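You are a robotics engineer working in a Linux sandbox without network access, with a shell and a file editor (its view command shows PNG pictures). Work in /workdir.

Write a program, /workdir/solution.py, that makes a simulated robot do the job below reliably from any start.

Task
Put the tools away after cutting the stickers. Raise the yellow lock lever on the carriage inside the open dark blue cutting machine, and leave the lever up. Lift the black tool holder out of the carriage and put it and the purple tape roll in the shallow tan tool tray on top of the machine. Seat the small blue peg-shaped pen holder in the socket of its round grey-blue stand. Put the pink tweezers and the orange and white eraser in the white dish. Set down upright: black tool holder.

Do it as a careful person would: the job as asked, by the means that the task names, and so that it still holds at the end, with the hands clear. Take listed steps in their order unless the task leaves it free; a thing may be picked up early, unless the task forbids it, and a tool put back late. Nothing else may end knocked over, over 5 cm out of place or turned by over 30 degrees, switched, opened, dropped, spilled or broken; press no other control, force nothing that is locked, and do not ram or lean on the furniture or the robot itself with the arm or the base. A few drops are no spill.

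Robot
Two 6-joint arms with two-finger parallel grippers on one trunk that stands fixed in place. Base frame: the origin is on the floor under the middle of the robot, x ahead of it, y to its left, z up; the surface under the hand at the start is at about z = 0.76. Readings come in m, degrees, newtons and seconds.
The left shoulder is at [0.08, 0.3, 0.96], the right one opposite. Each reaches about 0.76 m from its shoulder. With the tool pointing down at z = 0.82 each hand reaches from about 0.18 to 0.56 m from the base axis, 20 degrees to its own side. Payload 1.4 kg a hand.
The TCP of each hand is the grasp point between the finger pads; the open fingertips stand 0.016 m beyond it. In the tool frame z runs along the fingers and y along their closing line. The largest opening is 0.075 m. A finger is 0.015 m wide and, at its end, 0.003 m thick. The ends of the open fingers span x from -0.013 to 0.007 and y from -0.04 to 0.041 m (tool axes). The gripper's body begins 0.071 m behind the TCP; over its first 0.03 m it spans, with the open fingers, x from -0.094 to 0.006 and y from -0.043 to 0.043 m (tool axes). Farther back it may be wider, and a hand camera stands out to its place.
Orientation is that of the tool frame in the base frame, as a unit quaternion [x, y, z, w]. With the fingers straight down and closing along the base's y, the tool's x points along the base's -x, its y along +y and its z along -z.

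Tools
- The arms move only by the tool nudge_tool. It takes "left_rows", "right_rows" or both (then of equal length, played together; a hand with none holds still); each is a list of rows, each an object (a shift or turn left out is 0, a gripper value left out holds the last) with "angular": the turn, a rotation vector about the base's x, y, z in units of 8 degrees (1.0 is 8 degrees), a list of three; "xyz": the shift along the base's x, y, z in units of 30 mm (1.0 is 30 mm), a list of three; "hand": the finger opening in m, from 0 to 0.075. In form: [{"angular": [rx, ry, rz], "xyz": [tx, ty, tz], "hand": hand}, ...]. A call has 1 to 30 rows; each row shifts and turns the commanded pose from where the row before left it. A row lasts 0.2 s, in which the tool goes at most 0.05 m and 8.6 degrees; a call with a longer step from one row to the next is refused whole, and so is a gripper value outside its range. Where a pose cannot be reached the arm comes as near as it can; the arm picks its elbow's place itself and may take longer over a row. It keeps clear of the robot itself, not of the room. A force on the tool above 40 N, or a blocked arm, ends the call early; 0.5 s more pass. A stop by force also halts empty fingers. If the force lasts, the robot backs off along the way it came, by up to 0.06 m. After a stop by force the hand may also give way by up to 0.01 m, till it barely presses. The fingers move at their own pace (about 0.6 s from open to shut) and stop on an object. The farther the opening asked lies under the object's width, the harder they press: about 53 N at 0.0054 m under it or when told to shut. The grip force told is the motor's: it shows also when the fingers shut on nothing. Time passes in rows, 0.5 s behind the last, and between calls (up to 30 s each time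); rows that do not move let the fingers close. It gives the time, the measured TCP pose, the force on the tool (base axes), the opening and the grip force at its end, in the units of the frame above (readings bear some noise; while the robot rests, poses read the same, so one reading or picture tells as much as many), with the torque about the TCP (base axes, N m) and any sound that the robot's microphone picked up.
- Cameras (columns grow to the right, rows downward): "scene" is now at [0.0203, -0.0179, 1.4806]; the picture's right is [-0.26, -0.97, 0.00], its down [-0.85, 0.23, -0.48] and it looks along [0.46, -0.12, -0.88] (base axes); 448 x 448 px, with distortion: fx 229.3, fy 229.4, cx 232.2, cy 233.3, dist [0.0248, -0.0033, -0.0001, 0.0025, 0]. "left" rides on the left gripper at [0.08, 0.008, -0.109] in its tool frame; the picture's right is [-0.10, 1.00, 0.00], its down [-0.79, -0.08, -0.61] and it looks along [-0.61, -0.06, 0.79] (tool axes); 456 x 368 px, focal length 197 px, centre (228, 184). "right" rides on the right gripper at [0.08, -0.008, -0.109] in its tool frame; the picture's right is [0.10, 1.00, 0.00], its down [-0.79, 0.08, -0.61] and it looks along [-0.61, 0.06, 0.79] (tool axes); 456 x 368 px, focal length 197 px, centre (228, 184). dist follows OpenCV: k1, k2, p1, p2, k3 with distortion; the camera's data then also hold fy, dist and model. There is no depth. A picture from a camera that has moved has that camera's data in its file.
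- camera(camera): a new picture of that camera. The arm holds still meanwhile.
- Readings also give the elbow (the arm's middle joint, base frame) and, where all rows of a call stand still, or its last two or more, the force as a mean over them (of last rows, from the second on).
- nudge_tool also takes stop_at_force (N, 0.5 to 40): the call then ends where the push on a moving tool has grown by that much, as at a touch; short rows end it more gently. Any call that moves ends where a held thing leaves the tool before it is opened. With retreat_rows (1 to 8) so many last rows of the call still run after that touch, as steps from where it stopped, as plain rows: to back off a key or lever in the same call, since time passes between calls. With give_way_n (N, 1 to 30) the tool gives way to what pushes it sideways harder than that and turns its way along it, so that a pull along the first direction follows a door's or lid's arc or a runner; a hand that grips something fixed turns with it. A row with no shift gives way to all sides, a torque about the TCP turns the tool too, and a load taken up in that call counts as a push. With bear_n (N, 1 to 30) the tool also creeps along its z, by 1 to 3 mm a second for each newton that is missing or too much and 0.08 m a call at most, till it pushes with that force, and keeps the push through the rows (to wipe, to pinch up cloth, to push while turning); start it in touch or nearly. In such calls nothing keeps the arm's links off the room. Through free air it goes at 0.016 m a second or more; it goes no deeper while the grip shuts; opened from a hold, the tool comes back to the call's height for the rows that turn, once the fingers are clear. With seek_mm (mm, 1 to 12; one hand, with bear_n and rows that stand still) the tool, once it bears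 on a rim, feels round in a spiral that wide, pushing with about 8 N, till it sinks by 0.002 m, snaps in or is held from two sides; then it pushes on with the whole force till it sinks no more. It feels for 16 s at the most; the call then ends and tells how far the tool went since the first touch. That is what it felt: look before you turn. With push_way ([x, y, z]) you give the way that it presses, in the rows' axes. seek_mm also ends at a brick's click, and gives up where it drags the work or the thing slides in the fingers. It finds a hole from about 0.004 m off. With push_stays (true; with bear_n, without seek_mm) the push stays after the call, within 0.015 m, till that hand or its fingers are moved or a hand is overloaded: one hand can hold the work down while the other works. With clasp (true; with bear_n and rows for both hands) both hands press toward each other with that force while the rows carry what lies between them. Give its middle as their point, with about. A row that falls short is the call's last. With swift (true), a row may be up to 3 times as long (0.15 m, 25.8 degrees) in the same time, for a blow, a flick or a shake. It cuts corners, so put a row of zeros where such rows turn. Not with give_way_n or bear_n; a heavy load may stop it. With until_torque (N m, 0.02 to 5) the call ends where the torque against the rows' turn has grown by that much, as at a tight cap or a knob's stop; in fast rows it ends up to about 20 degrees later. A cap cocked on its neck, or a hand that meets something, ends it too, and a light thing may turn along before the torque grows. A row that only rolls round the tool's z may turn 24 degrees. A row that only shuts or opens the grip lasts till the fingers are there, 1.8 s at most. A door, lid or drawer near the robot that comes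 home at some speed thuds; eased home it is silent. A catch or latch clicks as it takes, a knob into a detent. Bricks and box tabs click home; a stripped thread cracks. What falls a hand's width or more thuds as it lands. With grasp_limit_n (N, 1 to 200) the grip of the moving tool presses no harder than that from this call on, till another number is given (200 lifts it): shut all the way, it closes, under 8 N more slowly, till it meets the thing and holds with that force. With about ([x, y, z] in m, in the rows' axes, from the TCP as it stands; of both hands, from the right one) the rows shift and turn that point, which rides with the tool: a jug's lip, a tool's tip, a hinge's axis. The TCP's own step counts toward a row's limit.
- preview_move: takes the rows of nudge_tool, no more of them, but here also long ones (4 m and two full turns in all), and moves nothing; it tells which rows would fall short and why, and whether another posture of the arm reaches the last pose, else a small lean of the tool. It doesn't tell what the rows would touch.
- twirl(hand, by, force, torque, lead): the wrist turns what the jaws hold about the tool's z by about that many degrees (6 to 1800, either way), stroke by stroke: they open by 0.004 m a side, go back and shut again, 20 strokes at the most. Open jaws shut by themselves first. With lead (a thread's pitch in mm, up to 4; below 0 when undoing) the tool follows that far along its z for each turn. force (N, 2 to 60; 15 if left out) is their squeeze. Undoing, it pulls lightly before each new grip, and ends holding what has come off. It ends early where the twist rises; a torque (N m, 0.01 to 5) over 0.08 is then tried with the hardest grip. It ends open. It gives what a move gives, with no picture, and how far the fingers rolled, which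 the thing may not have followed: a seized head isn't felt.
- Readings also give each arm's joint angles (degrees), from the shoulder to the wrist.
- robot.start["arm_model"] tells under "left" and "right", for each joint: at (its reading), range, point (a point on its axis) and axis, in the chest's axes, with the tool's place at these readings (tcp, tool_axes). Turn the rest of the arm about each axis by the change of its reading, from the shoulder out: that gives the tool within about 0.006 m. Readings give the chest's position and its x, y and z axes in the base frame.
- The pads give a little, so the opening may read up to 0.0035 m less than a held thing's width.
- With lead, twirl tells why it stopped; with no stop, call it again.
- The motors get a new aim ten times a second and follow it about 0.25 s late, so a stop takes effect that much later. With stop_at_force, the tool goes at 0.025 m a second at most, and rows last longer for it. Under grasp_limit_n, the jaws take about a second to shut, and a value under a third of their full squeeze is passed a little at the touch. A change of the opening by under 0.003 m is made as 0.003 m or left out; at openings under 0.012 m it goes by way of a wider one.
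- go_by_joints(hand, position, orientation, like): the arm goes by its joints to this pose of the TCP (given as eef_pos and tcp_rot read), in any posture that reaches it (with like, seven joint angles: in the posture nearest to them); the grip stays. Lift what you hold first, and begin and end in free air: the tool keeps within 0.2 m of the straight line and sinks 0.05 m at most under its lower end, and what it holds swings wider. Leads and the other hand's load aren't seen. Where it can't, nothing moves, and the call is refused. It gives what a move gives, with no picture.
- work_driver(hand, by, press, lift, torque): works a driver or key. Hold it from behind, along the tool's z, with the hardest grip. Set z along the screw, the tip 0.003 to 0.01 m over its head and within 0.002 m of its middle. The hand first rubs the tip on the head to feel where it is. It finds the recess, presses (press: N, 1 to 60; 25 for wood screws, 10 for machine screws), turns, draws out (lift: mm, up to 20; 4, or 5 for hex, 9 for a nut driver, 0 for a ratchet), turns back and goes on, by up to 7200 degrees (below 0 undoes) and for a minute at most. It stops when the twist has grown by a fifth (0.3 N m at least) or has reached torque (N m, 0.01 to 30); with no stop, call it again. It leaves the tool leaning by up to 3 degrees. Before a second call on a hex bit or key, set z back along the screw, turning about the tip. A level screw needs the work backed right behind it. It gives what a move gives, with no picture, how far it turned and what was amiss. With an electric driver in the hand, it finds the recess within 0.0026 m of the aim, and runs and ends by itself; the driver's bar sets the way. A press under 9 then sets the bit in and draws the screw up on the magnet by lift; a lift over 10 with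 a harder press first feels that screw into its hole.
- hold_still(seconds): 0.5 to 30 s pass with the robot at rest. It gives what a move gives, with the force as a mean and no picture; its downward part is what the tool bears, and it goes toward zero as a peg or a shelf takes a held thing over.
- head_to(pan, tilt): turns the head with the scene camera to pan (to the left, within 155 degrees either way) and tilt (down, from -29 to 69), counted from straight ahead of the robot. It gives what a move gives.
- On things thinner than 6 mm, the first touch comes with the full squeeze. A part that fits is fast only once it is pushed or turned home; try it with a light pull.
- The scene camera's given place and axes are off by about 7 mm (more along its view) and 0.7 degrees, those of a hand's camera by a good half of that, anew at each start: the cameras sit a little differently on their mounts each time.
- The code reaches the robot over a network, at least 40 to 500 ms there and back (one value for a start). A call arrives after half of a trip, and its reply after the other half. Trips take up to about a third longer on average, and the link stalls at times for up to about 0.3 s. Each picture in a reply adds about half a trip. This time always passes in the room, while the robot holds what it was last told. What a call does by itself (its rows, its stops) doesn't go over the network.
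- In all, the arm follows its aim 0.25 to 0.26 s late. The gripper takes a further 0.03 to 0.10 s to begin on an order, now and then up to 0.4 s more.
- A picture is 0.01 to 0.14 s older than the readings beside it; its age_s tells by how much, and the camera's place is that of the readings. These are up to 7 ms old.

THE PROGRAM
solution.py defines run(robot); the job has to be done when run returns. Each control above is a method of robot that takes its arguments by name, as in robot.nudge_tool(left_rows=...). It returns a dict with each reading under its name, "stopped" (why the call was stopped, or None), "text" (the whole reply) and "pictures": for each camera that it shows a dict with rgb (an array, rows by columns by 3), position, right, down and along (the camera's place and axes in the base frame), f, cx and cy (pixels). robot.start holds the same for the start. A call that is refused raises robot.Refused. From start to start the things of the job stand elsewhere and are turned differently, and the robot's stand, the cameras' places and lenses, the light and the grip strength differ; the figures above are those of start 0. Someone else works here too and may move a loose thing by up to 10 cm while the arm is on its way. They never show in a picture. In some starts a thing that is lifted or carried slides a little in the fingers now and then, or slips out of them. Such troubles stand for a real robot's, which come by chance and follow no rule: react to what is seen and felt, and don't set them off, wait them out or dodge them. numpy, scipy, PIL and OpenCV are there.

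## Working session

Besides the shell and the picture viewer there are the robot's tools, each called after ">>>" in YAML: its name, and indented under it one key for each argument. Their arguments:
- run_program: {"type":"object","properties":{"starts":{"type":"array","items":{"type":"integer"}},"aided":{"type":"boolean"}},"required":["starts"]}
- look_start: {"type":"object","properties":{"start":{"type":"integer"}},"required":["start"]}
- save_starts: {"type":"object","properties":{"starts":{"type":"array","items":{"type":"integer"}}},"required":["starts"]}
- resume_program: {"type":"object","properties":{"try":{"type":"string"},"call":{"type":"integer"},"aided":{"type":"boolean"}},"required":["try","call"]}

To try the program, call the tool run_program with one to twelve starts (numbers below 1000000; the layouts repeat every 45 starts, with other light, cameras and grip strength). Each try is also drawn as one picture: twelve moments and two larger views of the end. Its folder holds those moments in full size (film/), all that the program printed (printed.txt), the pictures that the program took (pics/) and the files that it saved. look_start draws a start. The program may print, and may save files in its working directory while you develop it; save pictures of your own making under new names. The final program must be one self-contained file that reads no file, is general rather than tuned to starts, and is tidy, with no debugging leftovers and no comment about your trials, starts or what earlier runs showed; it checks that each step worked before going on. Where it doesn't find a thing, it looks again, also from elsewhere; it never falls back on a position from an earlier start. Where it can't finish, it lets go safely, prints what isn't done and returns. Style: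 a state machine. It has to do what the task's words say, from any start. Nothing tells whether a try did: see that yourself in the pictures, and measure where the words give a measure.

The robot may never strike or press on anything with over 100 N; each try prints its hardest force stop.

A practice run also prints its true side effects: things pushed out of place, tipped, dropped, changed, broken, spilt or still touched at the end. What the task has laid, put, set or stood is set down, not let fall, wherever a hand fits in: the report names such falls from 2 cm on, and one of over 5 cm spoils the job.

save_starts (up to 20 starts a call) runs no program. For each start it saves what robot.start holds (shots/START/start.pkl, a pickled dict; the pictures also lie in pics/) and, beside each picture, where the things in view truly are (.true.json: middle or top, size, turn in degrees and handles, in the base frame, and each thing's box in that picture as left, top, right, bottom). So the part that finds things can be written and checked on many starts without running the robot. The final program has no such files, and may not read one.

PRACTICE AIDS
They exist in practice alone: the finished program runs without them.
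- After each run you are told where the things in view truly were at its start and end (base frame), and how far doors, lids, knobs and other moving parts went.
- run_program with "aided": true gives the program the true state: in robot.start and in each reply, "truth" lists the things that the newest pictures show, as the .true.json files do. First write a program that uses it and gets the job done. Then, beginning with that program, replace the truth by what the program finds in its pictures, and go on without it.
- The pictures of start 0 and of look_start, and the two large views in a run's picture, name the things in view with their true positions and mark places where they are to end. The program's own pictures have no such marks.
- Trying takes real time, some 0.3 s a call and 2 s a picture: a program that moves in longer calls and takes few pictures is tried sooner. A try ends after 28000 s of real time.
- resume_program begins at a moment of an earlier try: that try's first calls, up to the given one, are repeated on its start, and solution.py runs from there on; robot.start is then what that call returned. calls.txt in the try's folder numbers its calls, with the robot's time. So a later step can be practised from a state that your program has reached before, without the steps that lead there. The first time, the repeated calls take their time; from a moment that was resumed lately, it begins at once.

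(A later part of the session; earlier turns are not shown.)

>>> run_program:
  starts: [180,181,182,183,184,185,186,187,188,189,190,191]
  aided: false

```text
start 180: the program ran to its end; ended at 438 s after 215 calls; force stops 0; side effects: none; picture: runs/040_start180/film.png
truly, at the start (base frame, m): washi tape middle [0.39, 0.284, 0.767], turned 60.0 degrees; plotter tool tray top [0.653, 0.0, 0.886], turned -90.0 degrees; holder lock lever middle [0.578, -0.104, 0.84], turned to 0.0 degrees (shut 0.0, open 75.0); contour holder middle [0.579, -0.09, 0.829], turned -90.0 degrees; pen holder middle [0.341, 0.179, 0.785], turned 179.0 degrees; holder stand top [0.34, 0.0, 0.764], turned -90.0 degrees; craft tweezers middle [0.389, -0.368, 0.761], turned 179.0 degrees; sorting dish middle [0.422, -0.491, 0.781], turned 41.0 degrees; eraser middle [0.253, -0.424, 0.766], turned -42.0 degrees; tweezer leg middle [0.397, -0.368, 0.765], turned to -0.0 degrees (shut 0.0, open 3.0); plotter front cover middle [0.446, -0.1, 0.783], turned to 119.6 degrees (shut 0.0, open 120.0); data lead connector middle [0.557, 0.464, 0.764], turned 117.0 degrees; plotter control panel middle [0.653, -0.226, 0.911], turned to 12.0 degrees (shut 12.0, open 62.0); data lead middle [0.635, 0.369, 0.763]; plotter carriage middle [0.601, -0.091, 0.837], slid to 0.09 (shut -0.052, open 0.252); paper offcut middle [0.654, 0.35, 0.761], its own corners [[0.658, 0.379, 0.76], [0.627, 0.341, 0.76], [0.65, 0.322, 0.76], [0.682, 0.36, 0.76]], 100% lying open
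truly, at the end (base frame, m): washi tape middle [0.653, 0.028, 0.893], turned 80.0 degrees; plotter tool tray top [0.653, 0.0, 0.886], turned -90.0 degrees; holder lock lever middle [0.588, -0.121, 0.84], turned to 75.0 degrees (shut 0.0, open 75.0); contour holder middle [0.65, -0.073, 0.911], turned -48.0 degrees; pen holder middle [0.342, 0.0, 0.789], turned -161.0 degrees; holder stand top [0.341, -0.001, 0.764], turned -89.0 degrees; craft tweezers middle [0.395, -0.497, 0.793], turned -139.0 degrees; sorting dish middle [0.422, -0.491, 0.781], turned 41.0 degrees; eraser middle [0.428, -0.496, 0.777], turned 39.0 degrees; tweezer leg middle [0.402, -0.491, 0.795], turned to -0.0 degrees (shut 0.0, open 3.0)
truly, parts that move: holder lock lever turns from 0 (shut) to 75 (open) degrees: 0 at the start, 0 to 75 on the way, 75 at the end; tweezer leg turns from 0 (shut) to 3 (open) degrees: -0 at the start, -0 to -0 on the way, -0 at the end; plotter front cover turns from 0 (shut) to 120 (open) degrees: 119.6 at the start, 119.6 to 119.6 on the way, 119.6 at the end; plotter control panel turns from 12 (shut) to 62 (open) degrees: 12 at the start, 12 to 12 on the way, 12 at the end; plotter carriage slides from -52 (shut) to 252 (open) mm: 90 at the start, 89.9 to 93.1 on the way, 93.1 at the end; notebook cover turns from 0 (shut) to 180 (open) degrees: -0 at the start, -0 to -0 on the way, -0 at the end; home key slides from 0 (shut) to 2 (open) mm: -0 at the start, -0 to -0 on the way, -0 at the end; start key slides from 0 (shut) to 2 (open) mm: -0 at the start, -0 to -0 on the way, -0 at the end

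start 181: the program ran to its end; ended at 412 s after 208 calls; force stops 0; side effects: none; picture: runs/040_start181/film.png
truly, at the start (base frame, m): washi tape middle [0.502, 0.254, 0.767], turned 180.0 degrees; plotter tool tray top [0.753, 0.1, 0.886], turned -90.0 degrees; holder lock lever middle [0.678, -0.004, 0.84], turned to 0.0 degrees (shut 0.0, open 75.0); contour holder middle [0.679, 0.01, 0.829], turned -90.0 degrees; pen holder middle [0.506, 0.341, 0.785], turned 30.0 degrees; holder stand top [0.44, 0.1, 0.764], turned -90.0 degrees; craft tweezers middle [0.36, -0.187, 0.761], turned -96.0 degrees; sorting dish middle [0.513, -0.33, 0.781], turned 79.0 degrees; eraser middle [0.351, -0.307, 0.766], turned -121.0 degrees; tweezer leg middle [0.361, -0.18, 0.765], turned to -0.0 degrees (shut 0.0, open 3.0); holder stand middle [0.44, 0.1, 0.775], turned -90.0 degrees; plotter front cover middle [0.546, 0.0, 0.783], turned to 119.6 degrees (shut 0.0, open 120.0); notebook cover middle [0.712, -0.458, 0.772], turned to -0.0 degrees (shut 0.0, open 180.0); feed key middle [0.721, -0.098, 0.91], slid to -0.0 (shut 0.0, open 0.002); data lead connector middle [0.657, 0.564, 0.764], turned 117.0 degrees; plotter control panel middle [0.753, -0.126, 0.911], turned to 12.0 degrees (shut 12.0, open 62.0)
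truly, at the end (base frame, m): washi tape middle [0.756, 0.068, 0.893], turned -122.0 degrees; plotter tool tray top [0.753, 0.1, 0.886], turned -90.0 degrees; holder lock lever middle [0.688, -0.018, 0.84], turned to 75.0 degrees (shut 0.0, open 75.0); contour holder middle [0.749, 0.17, 0.911], turned -98.0 degrees; pen holder middle [0.441, 0.098, 0.789], turned 40.0 degrees; holder stand top [0.441, 0.099, 0.764], turned -90.0 degrees; craft tweezers middle [0.486, -0.327, 0.793], turned -152.0 degrees; sorting dish middle [0.513, -0.33, 0.781], turned 79.0 degrees; eraser middle [0.518, -0.342, 0.777], turned -154.0 degrees; tweezer leg middle [0.493, -0.324, 0.795], turned to -0.0 degrees (shut 0.0, open 3.0)
truly, parts that move: holder lock lever turns from 0 (shut) to 75 (open) degrees: 0 at the start, 0 to 75 on the way, 75 at the end; tweezer leg turns from 0 (shut) to 3 (open) degrees: -0 at the start, -0 to 0.7 on the way, -0 at the end; plotter front cover turns from 0 (shut) to 120 (open) degrees: 119.6 at the start, 119.6 to 119.6 on the way, 119.6 at the end; notebook cover turns from 0 (shut) to 180 (open) degrees: -0 at the start, -0 to -0 on the way, -0 at the end; feed key slides from 0 (shut) to 2 (open) mm: -0 at the start, -0 to -0 on the way, -0 at the end; plotter control panel turns from 12 (shut) to 62 (open) degrees: 12 at the start, 12 to 12 on the way, 12 at the end; plotter carriage slides from -52 (shut) to 252 (open) mm: 90 at the start, 90 to 90.3 on the way, 90.2 at the end; start key slides from 0 (shut) to 2 (open) mm: -0 at the start, -0 to -0 on the way, -0 at the end

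start 182: the program ran to its end; ended at 537 s after 242 calls; force stops 0; side effects: none; picture: runs/040_start182/film.png
truly, at the start (base frame, m): washi tape middle [0.334, 0.262, 0.767], turned -43.0 degrees; plotter tool tray top [0.674, 0.179, 0.886], turned -45.0 degrees; holder lock lever middle [0.695, 0.052, 0.84], turned to 0.0 degrees (shut 0.0, open 75.0); contour holder middle [0.685, 0.063, 0.829], turned -45.0 degrees; pen holder middle [0.382, 0.112, 0.772], turned 51.0 degrees; holder stand top [0.453, -0.042, 0.764], turned -45.0 degrees; craft tweezers middle [0.605, -0.303, 0.761], turned -30.0 degrees; sorting dish middle [0.82, -0.322, 0.781], turned -129.0 degrees; eraser middle [0.72, -0.436, 0.766], turned 61.0 degrees; data lead middle [0.401, 0.427, 0.763]; paper offcut middle [0.427, 0.428, 0.761], its own corners [[0.41, 0.451, 0.76], [0.414, 0.401, 0.76], [0.444, 0.404, 0.76], [0.439, 0.454, 0.76]], 100% lying open; data lead connector middle [0.278, 0.439, 0.764], turned 162.0 degrees; steel ruler middle [0.468, 0.472, 0.766], turned -129.0 degrees; gift tag middle [0.464, 0.476, 0.761], its own corners [[0.431, 0.492, 0.76], [0.461, 0.44, 0.76], [0.496, 0.46, 0.76], [0.466, 0.512, 0.76]], 100% lying open; tweezer leg middle [0.598, -0.299, 0.765], turned to -0.0 degrees (shut 0.0, open 3.0); data lead connector middle [0.337, 0.491, 0.764], turned 179.0 degrees
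truly, at the end (base frame, m): washi tape middle [0.697, 0.155, 0.893], turned 16.0 degrees; plotter tool tray top [0.674, 0.179, 0.886], turned -45.0 degrees; contour holder middle [0.626, 0.224, 0.911], turned -86.0 degrees; pen holder middle [0.454, -0.045, 0.789], turned -167.0 degrees; holder stand top [0.453, -0.044, 0.764], turned -45.0 degrees; sorting dish middle [0.821, -0.322, 0.781], turned -129.0 degrees; eraser middle [0.821, -0.323, 0.775], turned 9.0 degrees; blank card middle [0.141, 0.587, 0.761], its own corners [[0.034, 0.565, 0.76], [0.127, 0.479, 0.76], [0.249, 0.609, 0.76], [0.156, 0.695, 0.76]], 100% lying open; data lead connector middle [0.278, 0.439, 0.764], turned 162.0 degrees; data lead connector middle [0.337, 0.491, 0.764], turned 179.0 degrees; chipboard plaque middle [0.279, 0.711, 0.761], turned -42.0 degrees; data lead middle [0.401, 0.427, 0.763]; paper offcut middle [0.427, 0.428, 0.761], its own corners [[0.41, 0.451, 0.76], [0.414, 0.401, 0.76], [0.444, 0.404, 0.76], [0.439, 0.454, 0.76]], 100% lying open; gift tag middle [0.464, 0.476, 0.761], its own corners [[0.431, 0.492, 0.76], [0.461, 0.44, 0.76], [0.496, 0.46, 0.76], [0.466, 0.512, 0.76]], 100% lying open; steel ruler middle [0.468, 0.472, 0.766], turned -129.0 degrees; rubber stamp middle [0.453, 0.75, 0.799], turned 35.0 degrees
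truly, parts that move: holder lock lever turns from 0 (shut) to 75 (open) degrees: 0 at the start, 0 to 75 on the way, 75 at the end; tweezer leg turns from 0 (shut) to 3 (open) degrees: -0 at the start, -0 to 0.6 on the way, -0 at the end; plotter front cover turns from 0 (shut) to 120 (open) degrees: 119.6 at the start, 119.6 to 119.6 on the way, 119.6 at the end; plotter carriage slides from -52 (shut) to 252 (open) mm: 90 at the start, 90 to 103.6 on the way, 98.2 at the end; plotter control panel turns from 12 (shut) to 62 (open) degrees: 12 at the start, 12 to 12 on the way, 12 at the end; feed key slides from 0 (shut) to 2 (open) mm: -0 at the start, -0 to -0 on the way, -0 at the end; notebook cover turns from 0 (shut) to 180 (open) degrees: -0 at the start, -0 to -0 on the way, -0 at the end; home key slides from 0 (shut) to 2 (open) mm: -0 at the start, -0 to -0 on the way, -0 at the end
Setback: the lock lever is not yet at its stop

start 183: the program ran to its end; ended at 782 s after 318 calls; force stops 0; side effects: cut holder tipped; washi tape was let fall 2 cm into its place; picture: runs/040_start183/film.png
truly, at the start (base frame, m): washi tape middle [0.427, 0.295, 0.767], turned 25.0 degrees; plotter tool tray top [0.753, 0.1, 0.886], turned -90.0 degrees; holder lock lever middle [0.678, -0.004, 0.84], turned to 0.0 degrees (shut 0.0, open 75.0); contour holder middle [0.679, 0.01, 0.829], turned -90.0 degrees; pen holder middle [0.349, 0.241, 0.785], turned 82.0 degrees; holder stand top [0.44, 0.1, 0.764], turned -90.0 degrees; craft tweezers middle [0.383, -0.23, 0.761], turned 97.0 degrees; sorting dish middle [0.504, -0.373, 0.781], turned -180.0 degrees; eraser middle [0.356, -0.423, 0.766], turned -34.0 degrees; tweezer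 leg middle [0.384, -0.238, 0.765], turned to -0.0 degrees (shut 0.0, open 3.0); holder stand middle [0.44, 0.1, 0.775], turned -90.0 degrees; plotter front cover middle [0.546, 0.0, 0.783], turned to 119.6 degrees (shut 0.0, open 120.0); notebook cover middle [0.712, -0.458, 0.772], turned to -0.0 degrees (shut 0.0, open 180.0); feed key middle [0.721, -0.098, 0.91], slid to -0.0 (shut 0.0, open 0.002); data lead connector middle [0.657, 0.564, 0.764], turned 117.0 degrees; plotter control panel middle [0.753, -0.126, 0.911], turned to 12.0 degrees (shut 12.0, open 62.0)
truly, at the end (base frame, m): washi tape middle [0.766, 0.115, 0.893], turned 46.0 degrees; plotter tool tray top [0.753, 0.1, 0.886], turned -90.0 degrees; holder lock lever middle [0.688, -0.019, 0.84], turned to 74.9 degrees (shut 0.0, open 75.0); contour holder middle [0.771, 0.175, 0.898], turned -131.0 degrees; pen holder middle [0.441, 0.1, 0.789], turned 92.0 degrees; holder stand top [0.441, 0.1, 0.764], turned -88.0 degrees; craft tweezers middle [0.493, -0.395, 0.795], turned 26.0 degrees; sorting dish middle [0.504, -0.373, 0.781], turned -180.0 degrees; eraser middle [0.499, -0.36, 0.778], turned 26.0 degrees; tweezer leg middle [0.485, -0.394, 0.796], turned to -0.0 degrees (shut 0.0, open 3.0)
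truly, parts that move: holder lock lever turns from 0 (shut) to 75 (open) degrees: 0 at the start, 0 to 75 on the way, 74.9 at the end; tweezer leg turns from 0 (shut) to 3 (open) degrees: -0 at the start, -0 to 0.2 on the way, -0 at the end; plotter front cover turns from 0 (shut) to 120 (open) degrees: 119.6 at the start, 119.6 to 119.6 on the way, 119.6 at the end; notebook cover turns from 0 (shut) to 180 (open) degrees: -0 at the start, -0 to -0 on the way, -0 at the end; feed key slides from 0 (shut) to 2 (open) mm: -0 at the start, -0 to -0 on the way, -0 at the end; plotter control panel turns from 12 (shut) to 62 (open) degrees: 12 at the start, 12 to 12 on the way, 12 at the end; plotter carriage slides from -52 (shut) to 252 (open) mm: 90 at the start, 90 to 91.8 on the way, 91.6 at the end; start key slides from 0 (shut) to 2 (open) mm: -0 at the start, -0 to -0 on the way, -0 at the end
Setback: not all is in the tray
Setback: the black tool holder can't be found
Setback: the fingers did not get the black tool holder
Setback: lost sight of the black tool holder
Setback: lost sight of the black tool holder
Setback: lost sight of the black tool holder
Not done: putting the black tool holder in the tray.

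start 184: the program ran to its end; ended at 410 s after 206 calls; force stops 0; side effects: none; picture: runs/040_start184/film.png
truly, at the start (base frame, m): washi tape middle [0.422, 0.251, 0.767], turned -163.0 degrees; plotter tool tray top [0.703, 0.05, 0.886], turned -90.0 degrees; holder lock lever middle [0.628, -0.054, 0.84], turned to 0.0 degrees (shut 0.0, open 75.0); contour holder middle [0.629, -0.04, 0.829], turned -90.0 degrees; pen holder middle [0.292, 0.211, 0.785], turned -35.0 degrees; holder stand top [0.39, 0.05, 0.764], turned -90.0 degrees; craft tweezers middle [0.417, -0.292, 0.761], turned -9.0 degrees; sorting dish middle [0.455, -0.408, 0.781], turned 176.0 degrees; eraser middle [0.269, -0.457, 0.766], turned 80.0 degrees; tweezer leg middle [0.409, -0.291, 0.765], turned to -0.0 degrees (shut 0.0, open 3.0); holder stand middle [0.39, 0.05, 0.775], turned -90.0 degrees; plotter front cover middle [0.496, -0.05, 0.783], turned to 119.6 degrees (shut 0.0, open 120.0); data lead connector middle [0.607, 0.514, 0.764], turned 117.0 degrees; plotter control panel middle [0.703, -0.176, 0.911], turned to 12.0 degrees (shut 12.0, open 62.0); data lead middle [0.685, 0.419, 0.763]; notebook cover middle [0.662, -0.508, 0.772], turned to -0.0 degrees (shut 0.0, open 180.0)
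truly, at the end (base frame, m): washi tape middle [0.704, 0.02, 0.893], turned -154.0 degrees; plotter tool tray top [0.703, 0.05, 0.886], turned -90.0 degrees; holder lock lever middle [0.638, -0.068, 0.84], turned to 75.0 degrees (shut 0.0, open 75.0); contour holder middle [0.697, 0.119, 0.911], turned -99.0 degrees; pen holder middle [0.389, 0.05, 0.789], turned -5.0 degrees; holder stand top [0.389, 0.05, 0.764], turned -88.0 degrees; craft tweezers middle [0.445, -0.429, 0.795], turned 22.0 degrees; sorting dish middle [0.455, -0.408, 0.781], turned 176.0 degrees; eraser middle [0.45, -0.397, 0.777], turned -149.0 degrees; tweezer leg middle [0.437, -0.428, 0.796], turned to -0.0 degrees (shut 0.0, open 3.0)
truly, parts that move: holder lock lever turns from 0 (shut) to 75 (open) degrees: 0 at the start, 0 to 75 on the way, 75 at the end; tweezer leg turns from 0 (shut) to 3 (open) degrees: -0 at the start, -0 to 0.4 on the way, -0 at the end; plotter front cover turns from 0 (shut) to 120 (open) degrees: 119.6 at the start, 119.6 to 119.6 on the way, 119.6 at the end; plotter control panel turns from 12 (shut) to 62 (open) degrees: 12 at the start, 12 to 12 on the way, 12 at the end; notebook cover turns from 0 (shut) to 180 (open) degrees: -0 at the start, -0 to -0 on the way, -0 at the end; plotter carriage slides from -52 (shut) to 252 (open) mm: 90 at the start, 90 to 90.7 on the way, 90.7 at the end; home key slides from 0 (shut) to 2 (open) mm: -0 at the start, -0 to -0 on the way, -0 at the end; start key slides from 0 (shut) to 2 (open) mm: -0 at the start, -0 to -0 on the way, -0 at the end

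start 185: the program ran to its end; ended at 435 s after 202 calls; force stops 0; side effects: none; picture: runs/040_start185/film.png
truly, at the start (base frame, m): washi tape middle [0.5, 0.358, 0.767], turned 178.0 degrees; plotter tool tray top [0.753, 0.1, 0.886], turned -90.0 degrees; holder lock lever middle [0.678, -0.004, 0.84], turned to 0.0 degrees (shut 0.0, open 75.0); contour holder middle [0.679, 0.01, 0.829], turned -90.0 degrees; pen holder middle [0.353, 0.309, 0.785], turned 113.0 degrees; holder stand top [0.44, 0.1, 0.764], turned -90.0 degrees; craft tweezers middle [0.406, -0.066, 0.761], turned -68.0 degrees; sorting dish middle [0.476, -0.317, 0.781], turned 38.0 degrees; eraser middle [0.34, -0.26, 0.766], turned 38.0 degrees; holder stand middle [0.44, 0.1, 0.775], turned -90.0 degrees; tweezer leg middle [0.403, -0.059, 0.765], turned to -0.0 degrees (shut 0.0, open 3.0); plotter front cover middle [0.546, 0.0, 0.783], turned to 119.6 degrees (shut 0.0, open 120.0); start key middle [0.721, -0.14, 0.91], slid to -0.0 (shut 0.0, open 0.002); notebook cover middle [0.712, -0.458, 0.772], turned to -0.0 degrees (shut 0.0, open 180.0); flowered notebook middle [0.712, -0.458, 0.765], turned -104.0 degrees; feed key middle [0.721, -0.098, 0.91], slid to -0.0 (shut 0.0, open 0.002)
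truly, at the end (base frame, m): washi tape middle [0.753, 0.07, 0.893], turned 178.0 degrees; plotter tool tray top [0.753, 0.1, 0.886], turned -90.0 degrees; holder lock lever middle [0.688, -0.018, 0.84], turned to 74.9 degrees (shut 0.0, open 75.0); contour holder middle [0.755, 0.168, 0.911], turned -97.0 degrees; pen holder middle [0.442, 0.099, 0.789], turned 113.0 degrees; holder stand top [0.441, 0.099, 0.764], turned -89.0 degrees; craft tweezers middle [0.442, -0.314, 0.794], turned -155.0 degrees; sorting dish middle [0.476, -0.317, 0.781], turned 37.0 degrees; eraser middle [0.485, -0.324, 0.777], turned 45.0 degrees; tweezer leg middle [0.45, -0.311, 0.795], turned to -0.0 degrees (shut 0.0, open 3.0)
truly, parts that move: holder lock lever turns from 0 (shut) to 75 (open) degrees: 0 at the start, 0 to 75 on the way, 74.9 at the end; tweezer leg turns from 0 (shut) to 3 (open) degrees: -0 at the start, -0 to 0.7 on the way, -0 at the end; plotter front cover turns from 0 (shut) to 120 (open) degrees: 119.6 at the start, 119.6 to 119.6 on the way, 119.6 at the end; start key slides from 0 (shut) to 2 (open) mm: -0 at the start, -0 to -0 on the way, -0 at the end; notebook cover turns from 0 (shut) to 180 (open) degrees: -0 at the start, -0 to -0 on the way, -0 at the end; feed key slides from 0 (shut) to 2 (open) mm: -0 at the start, -0 to -0 on the way, -0 at the end; plotter control panel turns from 12 (shut) to 62 (open) degrees: 12 at the start, 12 to 12 on the way, 12 at the end; home key slides from 0 (shut) to 2 (open) mm: -0 at the start, -0 to -0 on the way, -0 at the end

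start 186: the program ran to its end; ended at 413 s after 202 calls; force stops 0; side effects: none; picture: runs/040_start186/film.png
truly, at the start (base frame, m): washi tape middle [0.344, 0.533, 0.767], turned -1.0 degrees; plotter tool tray top [0.653, 0.3, 0.886], turned -90.0 degrees; holder lock lever middle [0.578, 0.196, 0.84], turned to 0.0 degrees (shut 0.0, open 75.0); contour holder middle [0.579, 0.21, 0.829], turned -90.0 degrees; pen holder middle [0.454, 0.491, 0.785], turned 7.0 degrees; holder stand top [0.34, 0.3, 0.764], turned -90.0 degrees; sorting dish middle [0.402, -0.196, 0.781], turned 1.0 degrees; eraser middle [0.427, -0.099, 0.766], turned 21.0 degrees; notebook cover middle [0.612, -0.258, 0.772], turned to -0.0 degrees (shut 0.0, open 180.0); flowered notebook middle [0.612, -0.258, 0.765], turned -104.0 degrees; small parcel middle [0.57, -0.52, 0.78], turned -85.0 degrees; holder stand middle [0.34, 0.3, 0.775], turned -90.0 degrees; home key middle [0.621, 0.018, 0.91], slid to -0.0 (shut 0.0, open 0.002); data lead middle [0.635, 0.669, 0.763]; tweezer leg middle [0.335, 0.115, 0.765], turned to -0.0 degrees (shut 0.0, open 3.0)
truly, at the end (base frame, m): washi tape middle [0.65, 0.265, 0.893], turned 55.0 degrees; plotter tool tray top [0.653, 0.3, 0.886], turned -90.0 degrees; holder lock lever middle [0.588, 0.182, 0.84], turned to 75.0 degrees (shut 0.0, open 75.0); contour holder middle [0.65, 0.371, 0.911], turned -69.0 degrees; pen holder middle [0.343, 0.3, 0.789], turned 18.0 degrees; holder stand top [0.342, 0.3, 0.764], turned -89.0 degrees; craft tweezers middle [0.373, -0.198, 0.794], turned -141.0 degrees; sorting dish middle [0.402, -0.196, 0.781], turned 1.0 degrees; eraser middle [0.411, -0.204,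 0.777], turned 41.0 degrees; small parcel middle [0.57, -0.52, 0.78], turned -85.0 degrees
truly, parts that move: holder lock lever turns from 0 (shut) to 75 (open) degrees: 0 at the start, 0 to 75 on the way, 75 at the end; notebook cover turns from 0 (shut) to 180 (open) degrees: -0 at the start, -0 to -0 on the way, -0 at the end; home key slides from 0 (shut) to 2 (open) mm: -0 at the start, -0 to -0 on the way, -0 at the end; tweezer leg turns from 0 (shut) to 3 (open) degrees: -0 at the start, -0 to -0 on the way, -0 at the end; plotter carriage slides from -52 (shut) to 252 (open) mm: 90 at the start, 90 to 90.2 on the way, 90.2 at the end; plotter front cover turns from 0 (shut) to 120 (open) degrees: 119.6 at the start, 119.6 to 119.6 on the way, 119.6 at the end; plotter control panel turns from 12 (shut) to 62 (open) degrees: 12 at the start, 12 to 12 on the way, 12 at the end; feed key slides from 0 (shut) to 2 (open) mm: -0 at the start, -0 to -0 on the way, -0 at the end

start 187: the program ran to its end; ended at 379 s after 204 calls; force stops 0; side effects: none; picture: runs/040_start187/film.png
truly, at the start (base frame, m): washi tape middle [0.464, 0.474, 0.767], turned 81.0 degrees; plotter tool tray top [0.753, 0.15, 0.886], turned -90.0 degrees; holder lock lever middle [0.678, 0.046, 0.84], turned to 0.0 degrees (shut 0.0, open 75.0); contour holder middle [0.679, 0.06, 0.829], turned -90.0 degrees; pen holder middle [0.438, 0.232, 0.785], turned 30.0 degrees; holder stand top [0.44, 0.15, 0.764], turned -90.0 degrees; craft tweezers middle [0.441, -0.046, 0.761], turned -93.0 degrees; sorting dish middle [0.495, -0.294, 0.781], turned 115.0 degrees; eraser middle [0.359, -0.19, 0.766], turned -161.0 degrees; holder stand middle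 [0.44, 0.15, 0.775], turned -90.0 degrees; tweezer leg middle [0.441, -0.039, 0.765], turned to -0.0 degrees (shut 0.0, open 3.0); plotter front cover middle [0.546, 0.05, 0.783], turned to 119.6 degrees (shut 0.0, open 120.0); notebook cover middle [0.712, -0.408, 0.772], turned to -0.0 degrees (shut 0.0, open 180.0); flowered notebook middle [0.712, -0.408, 0.765], turned -104.0 degrees; home key middle [0.721, -0.132, 0.91], slid to -0.0 (shut 0.0, open 0.002); start key middle [0.721, -0.09, 0.91], slid to -0.0 (shut 0.0, open 0.002)
truly, at the end (base frame, m): washi tape middle [0.754, 0.12, 0.893], turned 81.0 degrees; plotter tool tray top [0.753, 0.15, 0.886], turned -90.0 degrees; holder lock lever middle [0.688, 0.028, 0.84], turned to 74.9 degrees (shut 0.0, open 75.0); contour holder middle [0.752, 0.219, 0.911], turned -88.0 degrees; pen holder middle [0.445, 0.149, 0.789], turned 39.0 degrees; holder stand top [0.444, 0.148, 0.764], turned -89.0 degrees; craft tweezers middle [0.465, -0.299, 0.793], turned -139.0 degrees; sorting dish middle [0.494, -0.294, 0.781], turned 117.0 degrees; eraser middle [0.501, -0.304, 0.777], turned -145.0 degrees
truly, parts that move: holder lock lever turns from 0 (shut) to 75 (open) degrees: 0 at the start, 0 to 75 on the way, 74.9 at the end; tweezer leg turns from 0 (shut) to 3 (open) degrees: -0 at the start, -0 to 0.1 on the way, -0 at the end; plotter front cover turns from 0 (shut) to 120 (open) degrees: 119.6 at the start, 119.6 to 119.6 on the way, 119.6 at the end; notebook cover turns from 0 (shut) to 180 (open) degrees: -0 at the start, -0 to -0 on the way, -0 at the end; home key slides from 0 (shut) to 2 (open) mm: -0 at the start, -0 to -0 on the way, -0 at the end; start key slides from 0 (shut) to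 2 (open) mm: -0 at the start, -0 to -0 on the way, -0 at the end; feed key slides from 0 (shut) to 2 (open) mm: -0 at the start, -0 to -0 on the way, -0 at the end; plotter control panel turns from 12 (shut) to 62 (open) degrees: 12 at the start, 12 to 12 on the way, 12 at the end

start 188: the program ran to its end; ended at 399 s after 208 calls; force stops 0; side effects: none; picture: runs/040_start188/film.png
truly, at the start (base frame, m): washi tape middle [0.578, 0.43, 0.767], turned 132.0 degrees; plotter tool tray top [0.753, 0.1, 0.886], turned -90.0 degrees; holder lock lever middle [0.678, -0.004, 0.84], turned to 0.0 degrees (shut 0.0, open 75.0); contour holder middle [0.679, 0.01, 0.829], turned -90.0 degrees; pen holder middle [0.482, 0.326, 0.785], turned 101.0 degrees; holder stand top [0.44, 0.1, 0.764], turned -90.0 degrees; craft tweezers middle [0.441, -0.208, 0.761], turned 99.0 degrees; sorting dish middle [0.53, -0.468, 0.781], turned 118.0 degrees; eraser middle [0.464, -0.339, 0.766], turned 162.0 degrees; tweezer leg middle [0.442, -0.216, 0.765], turned to -0.0 degrees (shut 0.0, open 3.0); plotter front cover middle [0.546, 0.0, 0.783], turned to 119.6 degrees (shut 0.0, open 120.0); start key middle [0.721, -0.14, 0.91], slid to -0.0 (shut 0.0, open 0.002); notebook cover middle [0.712, -0.458, 0.772], turned to -0.0 degrees (shut 0.0, open 180.0); feed key middle [0.721, -0.098, 0.91], slid to -0.0 (shut 0.0, open 0.002); plotter control panel middle [0.753, -0.126, 0.911], turned to 12.0 degrees (shut 12.0, open 62.0); holder stand middle [0.44, 0.1, 0.775], turned -90.0 degrees
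truly, at the end (base frame, m): washi tape middle [0.754, 0.07, 0.893], turned 141.0 degrees; plotter tool tray top [0.753, 0.1, 0.886], turned -90.0 degrees; holder lock lever middle [0.688, -0.019, 0.84], turned to 75.0 degrees (shut 0.0, open 75.0); contour holder middle [0.752, 0.169, 0.911], turned -98.0 degrees; pen holder middle [0.442, 0.099, 0.789], turned 101.0 degrees; holder stand top [0.441, 0.099, 0.764], turned -89.0 degrees; craft tweezers middle [0.542, -0.441, 0.793], turned 38.0 degrees; sorting dish middle [0.53, -0.468, 0.781], turned 118.0 degrees; eraser middle [0.538, -0.479, 0.778], turned -151.0 degrees; tweezer leg middle [0.536, -0.447, 0.795], turned to -0.0 degrees (shut 0.0, open 3.0)
truly, parts that move: holder lock lever turns from 0 (shut) to 75 (open) degrees: 0 at the start, 0 to 75 on the way, 75 at the end; tweezer leg turns from 0 (shut) to 3 (open) degrees: -0 at the start, -0 to -0 on the way, -0 at the end; plotter front cover turns from 0 (shut) to 120 (open) degrees: 119.6 at the start, 119.6 to 119.6 on the way, 119.6 at the end; start key slides from 0 (shut) to 2 (open) mm: -0 at the start, -0 to -0 on the way, -0 at the end; notebook cover turns from 0 (shut) to 180 (open) degrees: -0 at the start, -0 to -0 on the way, -0 at the end; feed key slides from 0 (shut) to 2 (open) mm: -0 at the start, -0 to -0 on the way, -0 at the end; plotter control panel turns from 12 (shut) to 62 (open) degrees: 12 at the start, 12 to 12 on the way, 12 at the end; home key slides from 0 (shut) to 2 (open) mm: -0 at the start, -0 to -0 on the way, -0 at the end

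start 189: the program ran to its end; ended at 377 s after 196 calls; force stops 0; side effects: none; picture: runs/040_start189/film.png
truly, at the start (base frame, m): washi tape middle [0.474, 0.424, 0.767], turned -109.0 degrees; plotter tool tray top [0.653, 0.2, 0.886], turned -90.0 degrees; contour holder middle [0.579, 0.11, 0.829], turned -90.0 degrees; pen holder middle [0.282, 0.271, 0.785], turned -106.0 degrees; holder stand top [0.34, 0.2, 0.764], turned -90.0 degrees; sorting dish middle [0.411, -0.354, 0.781], turned -130.0 degrees; eraser middle [0.345, -0.138, 0.766], turned 3.0 degrees; notebook cover middle [0.612, -0.358, 0.772], turned to -0.0 degrees (shut 0.0, open 180.0); flowered notebook middle [0.612, -0.358, 0.765], turned -104.0 degrees; tweezer leg middle [0.241, -0.099, 0.765], turned to -0.0 degrees (shut 0.0, open 3.0); home key middle [0.621, -0.082, 0.91], slid to -0.0 (shut 0.0, open 0.002); data lead connector middle [0.557, 0.664, 0.764], turned 117.0 degrees; start key middle [0.621, -0.04, 0.91], slid to -0.0 (shut 0.0, open 0.002); plotter control panel middle [0.653, -0.026, 0.911], turned to 12.0 degrees (shut 12.0, open 62.0); small parcel middle [0.57, -0.62, 0.78], turned -85.0 degrees; feed key middle [0.621, 0.002, 0.91], slid to -0.0 (shut 0.0, open 0.002)
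truly, at the end (base frame, m): washi tape middle [0.653, 0.169, 0.893], turned -99.0 degrees; plotter tool tray top [0.653, 0.2, 0.886], turned -90.0 degrees; holder lock lever middle [0.588, 0.082, 0.84], turned to 74.8 degrees (shut 0.0, open 75.0); contour holder middle [0.648, 0.27, 0.911], turned -90.0 degrees; pen holder middle [0.343, 0.2, 0.789], turned -77.0 degrees; holder stand top [0.342, 0.2, 0.764], turned -90.0 degrees; craft tweezers middle [0.419, -0.386, 0.796], turned 57.0 degrees; sorting dish middle [0.411, -0.354, 0.781], turned -130.0 degrees; eraser middle [0.405, -0.348, 0.776], turned 47.0 degrees; tweezer leg middle [0.413, -0.389, 0.801], turned to -0.0 degrees (shut 0.0, open 3.0); small parcel middle [0.57, -0.62, 0.78], turned -85.0 degrees
truly, parts that move: notebook cover turns from 0 (shut) to 180 (open) degrees: -0 at the start, -0 to -0 on the way, -0 at the end; tweezer leg turns from 0 (shut) to 3 (open) degrees: -0 at the start, -0 to 1 on the way, -0 at the end; home key slides from 0 (shut) to 2 (open) mm: -0 at the start, -0 to -0 on the way, -0 at the end; start key slides from 0 (shut) to 2 (open) mm: -0 at the start, -0 to -0 on the way, -0 at the end; plotter control panel turns from 12 (shut) to 62 (open) degrees: 12 at the start, 12 to 12 on the way, 12 at the end; feed key slides from 0 (shut) to 2 (open) mm: -0 at the start, -0 to -0 on the way, -0 at the end; plotter front cover turns from 0 (shut) to 120 (open) degrees: 119.6 at the start, 119.6 to 119.6 on the way, 119.6 at the end; plotter carriage slides from -52 (shut) to 252 (open) mm: 90 at the start, 90 to 90.2 on the way, 90 at the end

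start 190: the program ran to its end; ended at 375 s after 199 calls; force stops 0; side effects: none; picture: runs/040_start190/film.png
truly, at the start (base frame, m): washi tape middle [0.476, 0.432, 0.767], turned -50.0 degrees; plotter tool tray top [0.703, 0.15, 0.886], turned -90.0 degrees; holder lock lever middle [0.628, 0.046, 0.84], turned to 0.0 degrees (shut 0.0, open 75.0); contour holder middle [0.629, 0.06, 0.829], turned -90.0 degrees; pen holder middle [0.279, 0.263, 0.785], turned 174.0 degrees; holder stand top [0.39, 0.15, 0.764], turned -90.0 degrees; craft tweezers middle [0.511, -0.271, 0.761], turned 76.0 degrees; sorting dish middle [0.405, -0.396, 0.781], turned -166.0 degrees; eraser middle [0.387, -0.28, 0.766], turned -9.0 degrees; tweezer leg middle [0.509, -0.278, 0.765], turned to -0.0 degrees (shut 0.0, open 3.0); notebook cover middle [0.662, -0.408, 0.772], turned to -0.0 degrees (shut 0.0, open 180.0); flowered notebook middle [0.662, -0.408, 0.765], turned -104.0 degrees; home key middle [0.671, -0.132, 0.91], slid to -0.0 (shut 0.0, open 0.002); data lead connector middle [0.607, 0.614, 0.764], turned 117.0 degrees; start key middle [0.671, -0.09, 0.91], slid to -0.0 (shut 0.0, open 0.002); feed key middle [0.671, -0.048, 0.91], slid to -0.0 (shut 0.0, open 0.002)
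truly, at the end (base frame, m): washi tape middle [0.705, 0.12, 0.893], turned -45.0 degrees; plotter tool tray top [0.703, 0.15, 0.886], turned -90.0 degrees; holder lock lever middle [0.638, 0.031, 0.84], turned to 74.4 degrees (shut 0.0, open 75.0); contour holder middle [0.7, 0.218, 0.911], turned -79.0 degrees; pen holder middle [0.39, 0.15, 0.789], turned -166.0 degrees; holder stand top [0.39, 0.149, 0.764], turned -89.0 degrees; craft tweezers middle [0.402, -0.422, 0.795], turned 39.0 degrees; sorting dish middle [0.405, -0.396, 0.781], turned -166.0 degrees; eraser middle [0.397, -0.385, 0.778], turned 39.0 degrees; tweezer leg middle [0.393, -0.424, 0.797], turned to -0.0 degrees (shut 0.0, open 3.0)
truly, parts that move: holder lock lever turns from 0 (shut) to 75 (open) degrees: 0 at the start, 0 to 75 on the way, 74.4 at the end; tweezer leg turns from 0 (shut) to 3 (open) degrees: -0 at the start, -0 to -0 on the way, -0 at the end; notebook cover turns from 0 (shut) to 180 (open) degrees: -0 at the start, -0 to -0 on the way, -0 at the end; home key slides from 0 (shut) to 2 (open) mm: -0 at the start, -0 to -0 on the way, -0 at the end; start key slides from 0 (shut) to 2 (open) mm: -0 at the start, -0 to -0 on the way, -0 at the end; feed key slides from 0 (shut) to 2 (open) mm: -0 at the start, -0 to -0 on the way, -0 at the end; plotter front cover turns from 0 (shut) to 120 (open) degrees: 119.6 at the start, 119.6 to 119.6 on the way, 119.6 at the end; plotter control panel turns from 12 (shut) to 62 (open) degrees: 12 at the start, 12 to 12 on the way, 12 at the end

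start 191: the program ran to its end; ended at 407 s after 199 calls; force stops 0; side effects: none; picture: runs/040_start191/film.png
truly, at the start (base frame, m): washi tape middle [0.432, 0.402, 0.767], turned 132.0 degrees; plotter tool tray top [0.653, 0.1, 0.886], turned -90.0 degrees; holder lock lever middle [0.578, -0.004, 0.84], turned to 0.0 degrees (shut 0.0, open 75.0); contour holder middle [0.579, 0.01, 0.829], turned -90.0 degrees; pen holder middle [0.254, 0.317, 0.785], turned 101.0 degrees; holder stand top [0.34, 0.1, 0.764], turned -90.0 degrees; craft tweezers middle [0.269, -0.184, 0.761], turned -100.0 degrees; sorting dish middle [0.414, -0.403, 0.781], turned -159.0 degrees; eraser middle [0.25, -0.288, 0.766], turned -166.0 degrees; tweezer leg middle [0.271, -0.177, 0.765], turned to -0.0 degrees (shut 0.0, open 3.0); holder stand middle [0.34, 0.1, 0.775], turned -90.0 degrees; start key middle [0.621, -0.14, 0.91], slid to -0.0 (shut 0.0, open 0.002); notebook cover middle [0.612, -0.458, 0.772], turned to -0.0 degrees (shut 0.0, open 180.0); flowered notebook middle [0.612, -0.458, 0.765], turned -104.0 degrees; feed key middle [0.621, -0.098, 0.91], slid to -0.0 (shut 0.0, open 0.002); plotter control panel middle [0.653, -0.126, 0.911], turned to 12.0 degrees (shut 12.0, open 62.0)
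truly, at the end (base frame, m): washi tape middle [0.653, 0.07, 0.893], turned 122.0 degrees; plotter tool tray top [0.653, 0.1, 0.886], turned -90.0 degrees; holder lock lever middle [0.588, -0.019, 0.84], turned to 75.0 degrees (shut 0.0, open 75.0); contour holder middle [0.651, 0.168, 0.911], turned -140.0 degrees; pen holder middle [0.34, 0.1, 0.789], turned 151.0 degrees; holder stand top [0.34, 0.1, 0.764], turned -88.0 degrees; craft tweezers middle [0.431, -0.38, 0.793], turned -153.0 degrees; sorting dish middle [0.413, -0.401, 0.781], turned -164.0 degrees; eraser middle [0.417, -0.407, 0.776], turned -148.0 degrees; tweezer leg middle [0.437, -0.377, 0.799], turned to -0.0 degrees (shut 0.0, open 3.0); data lead connector middle [0.557, 0.564, 0.764], turned 117.0 degrees
truly, parts that move: holder lock lever turns from 0 (shut) to 75 (open) degrees: 0 at the start, 0 to 75 on the way, 75 at the end; tweezer leg turns from 0 (shut) to 3 (open) degrees: -0 at the start, -0 to -0 on the way, -0 at the end; start key slides from 0 (shut) to 2 (open) mm: -0 at the start, -0 to -0 on the way, -0 at the end; notebook cover turns from 0 (shut) to 180 (open) degrees: -0 at the start, -0 to -0 on the way, -0 at the end; feed key slides from 0 (shut) to 2 (open) mm: -0 at the start, -0 to -0 on the way, -0 at the end; plotter control panel turns from 12 (shut) to 62 (open) degrees: 12 at the start, 12 to 12 on the way, 12 at the end; plotter front cover turns from 0 (shut) to 120 (open) degrees: 119.6 at the start, 119.6 to 119.6 on the way, 119.6 at the end; power key slides from 0 (shut) to 2 (open) mm: -0 at the start, -0 to -0 on the way, -0 at the end
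```

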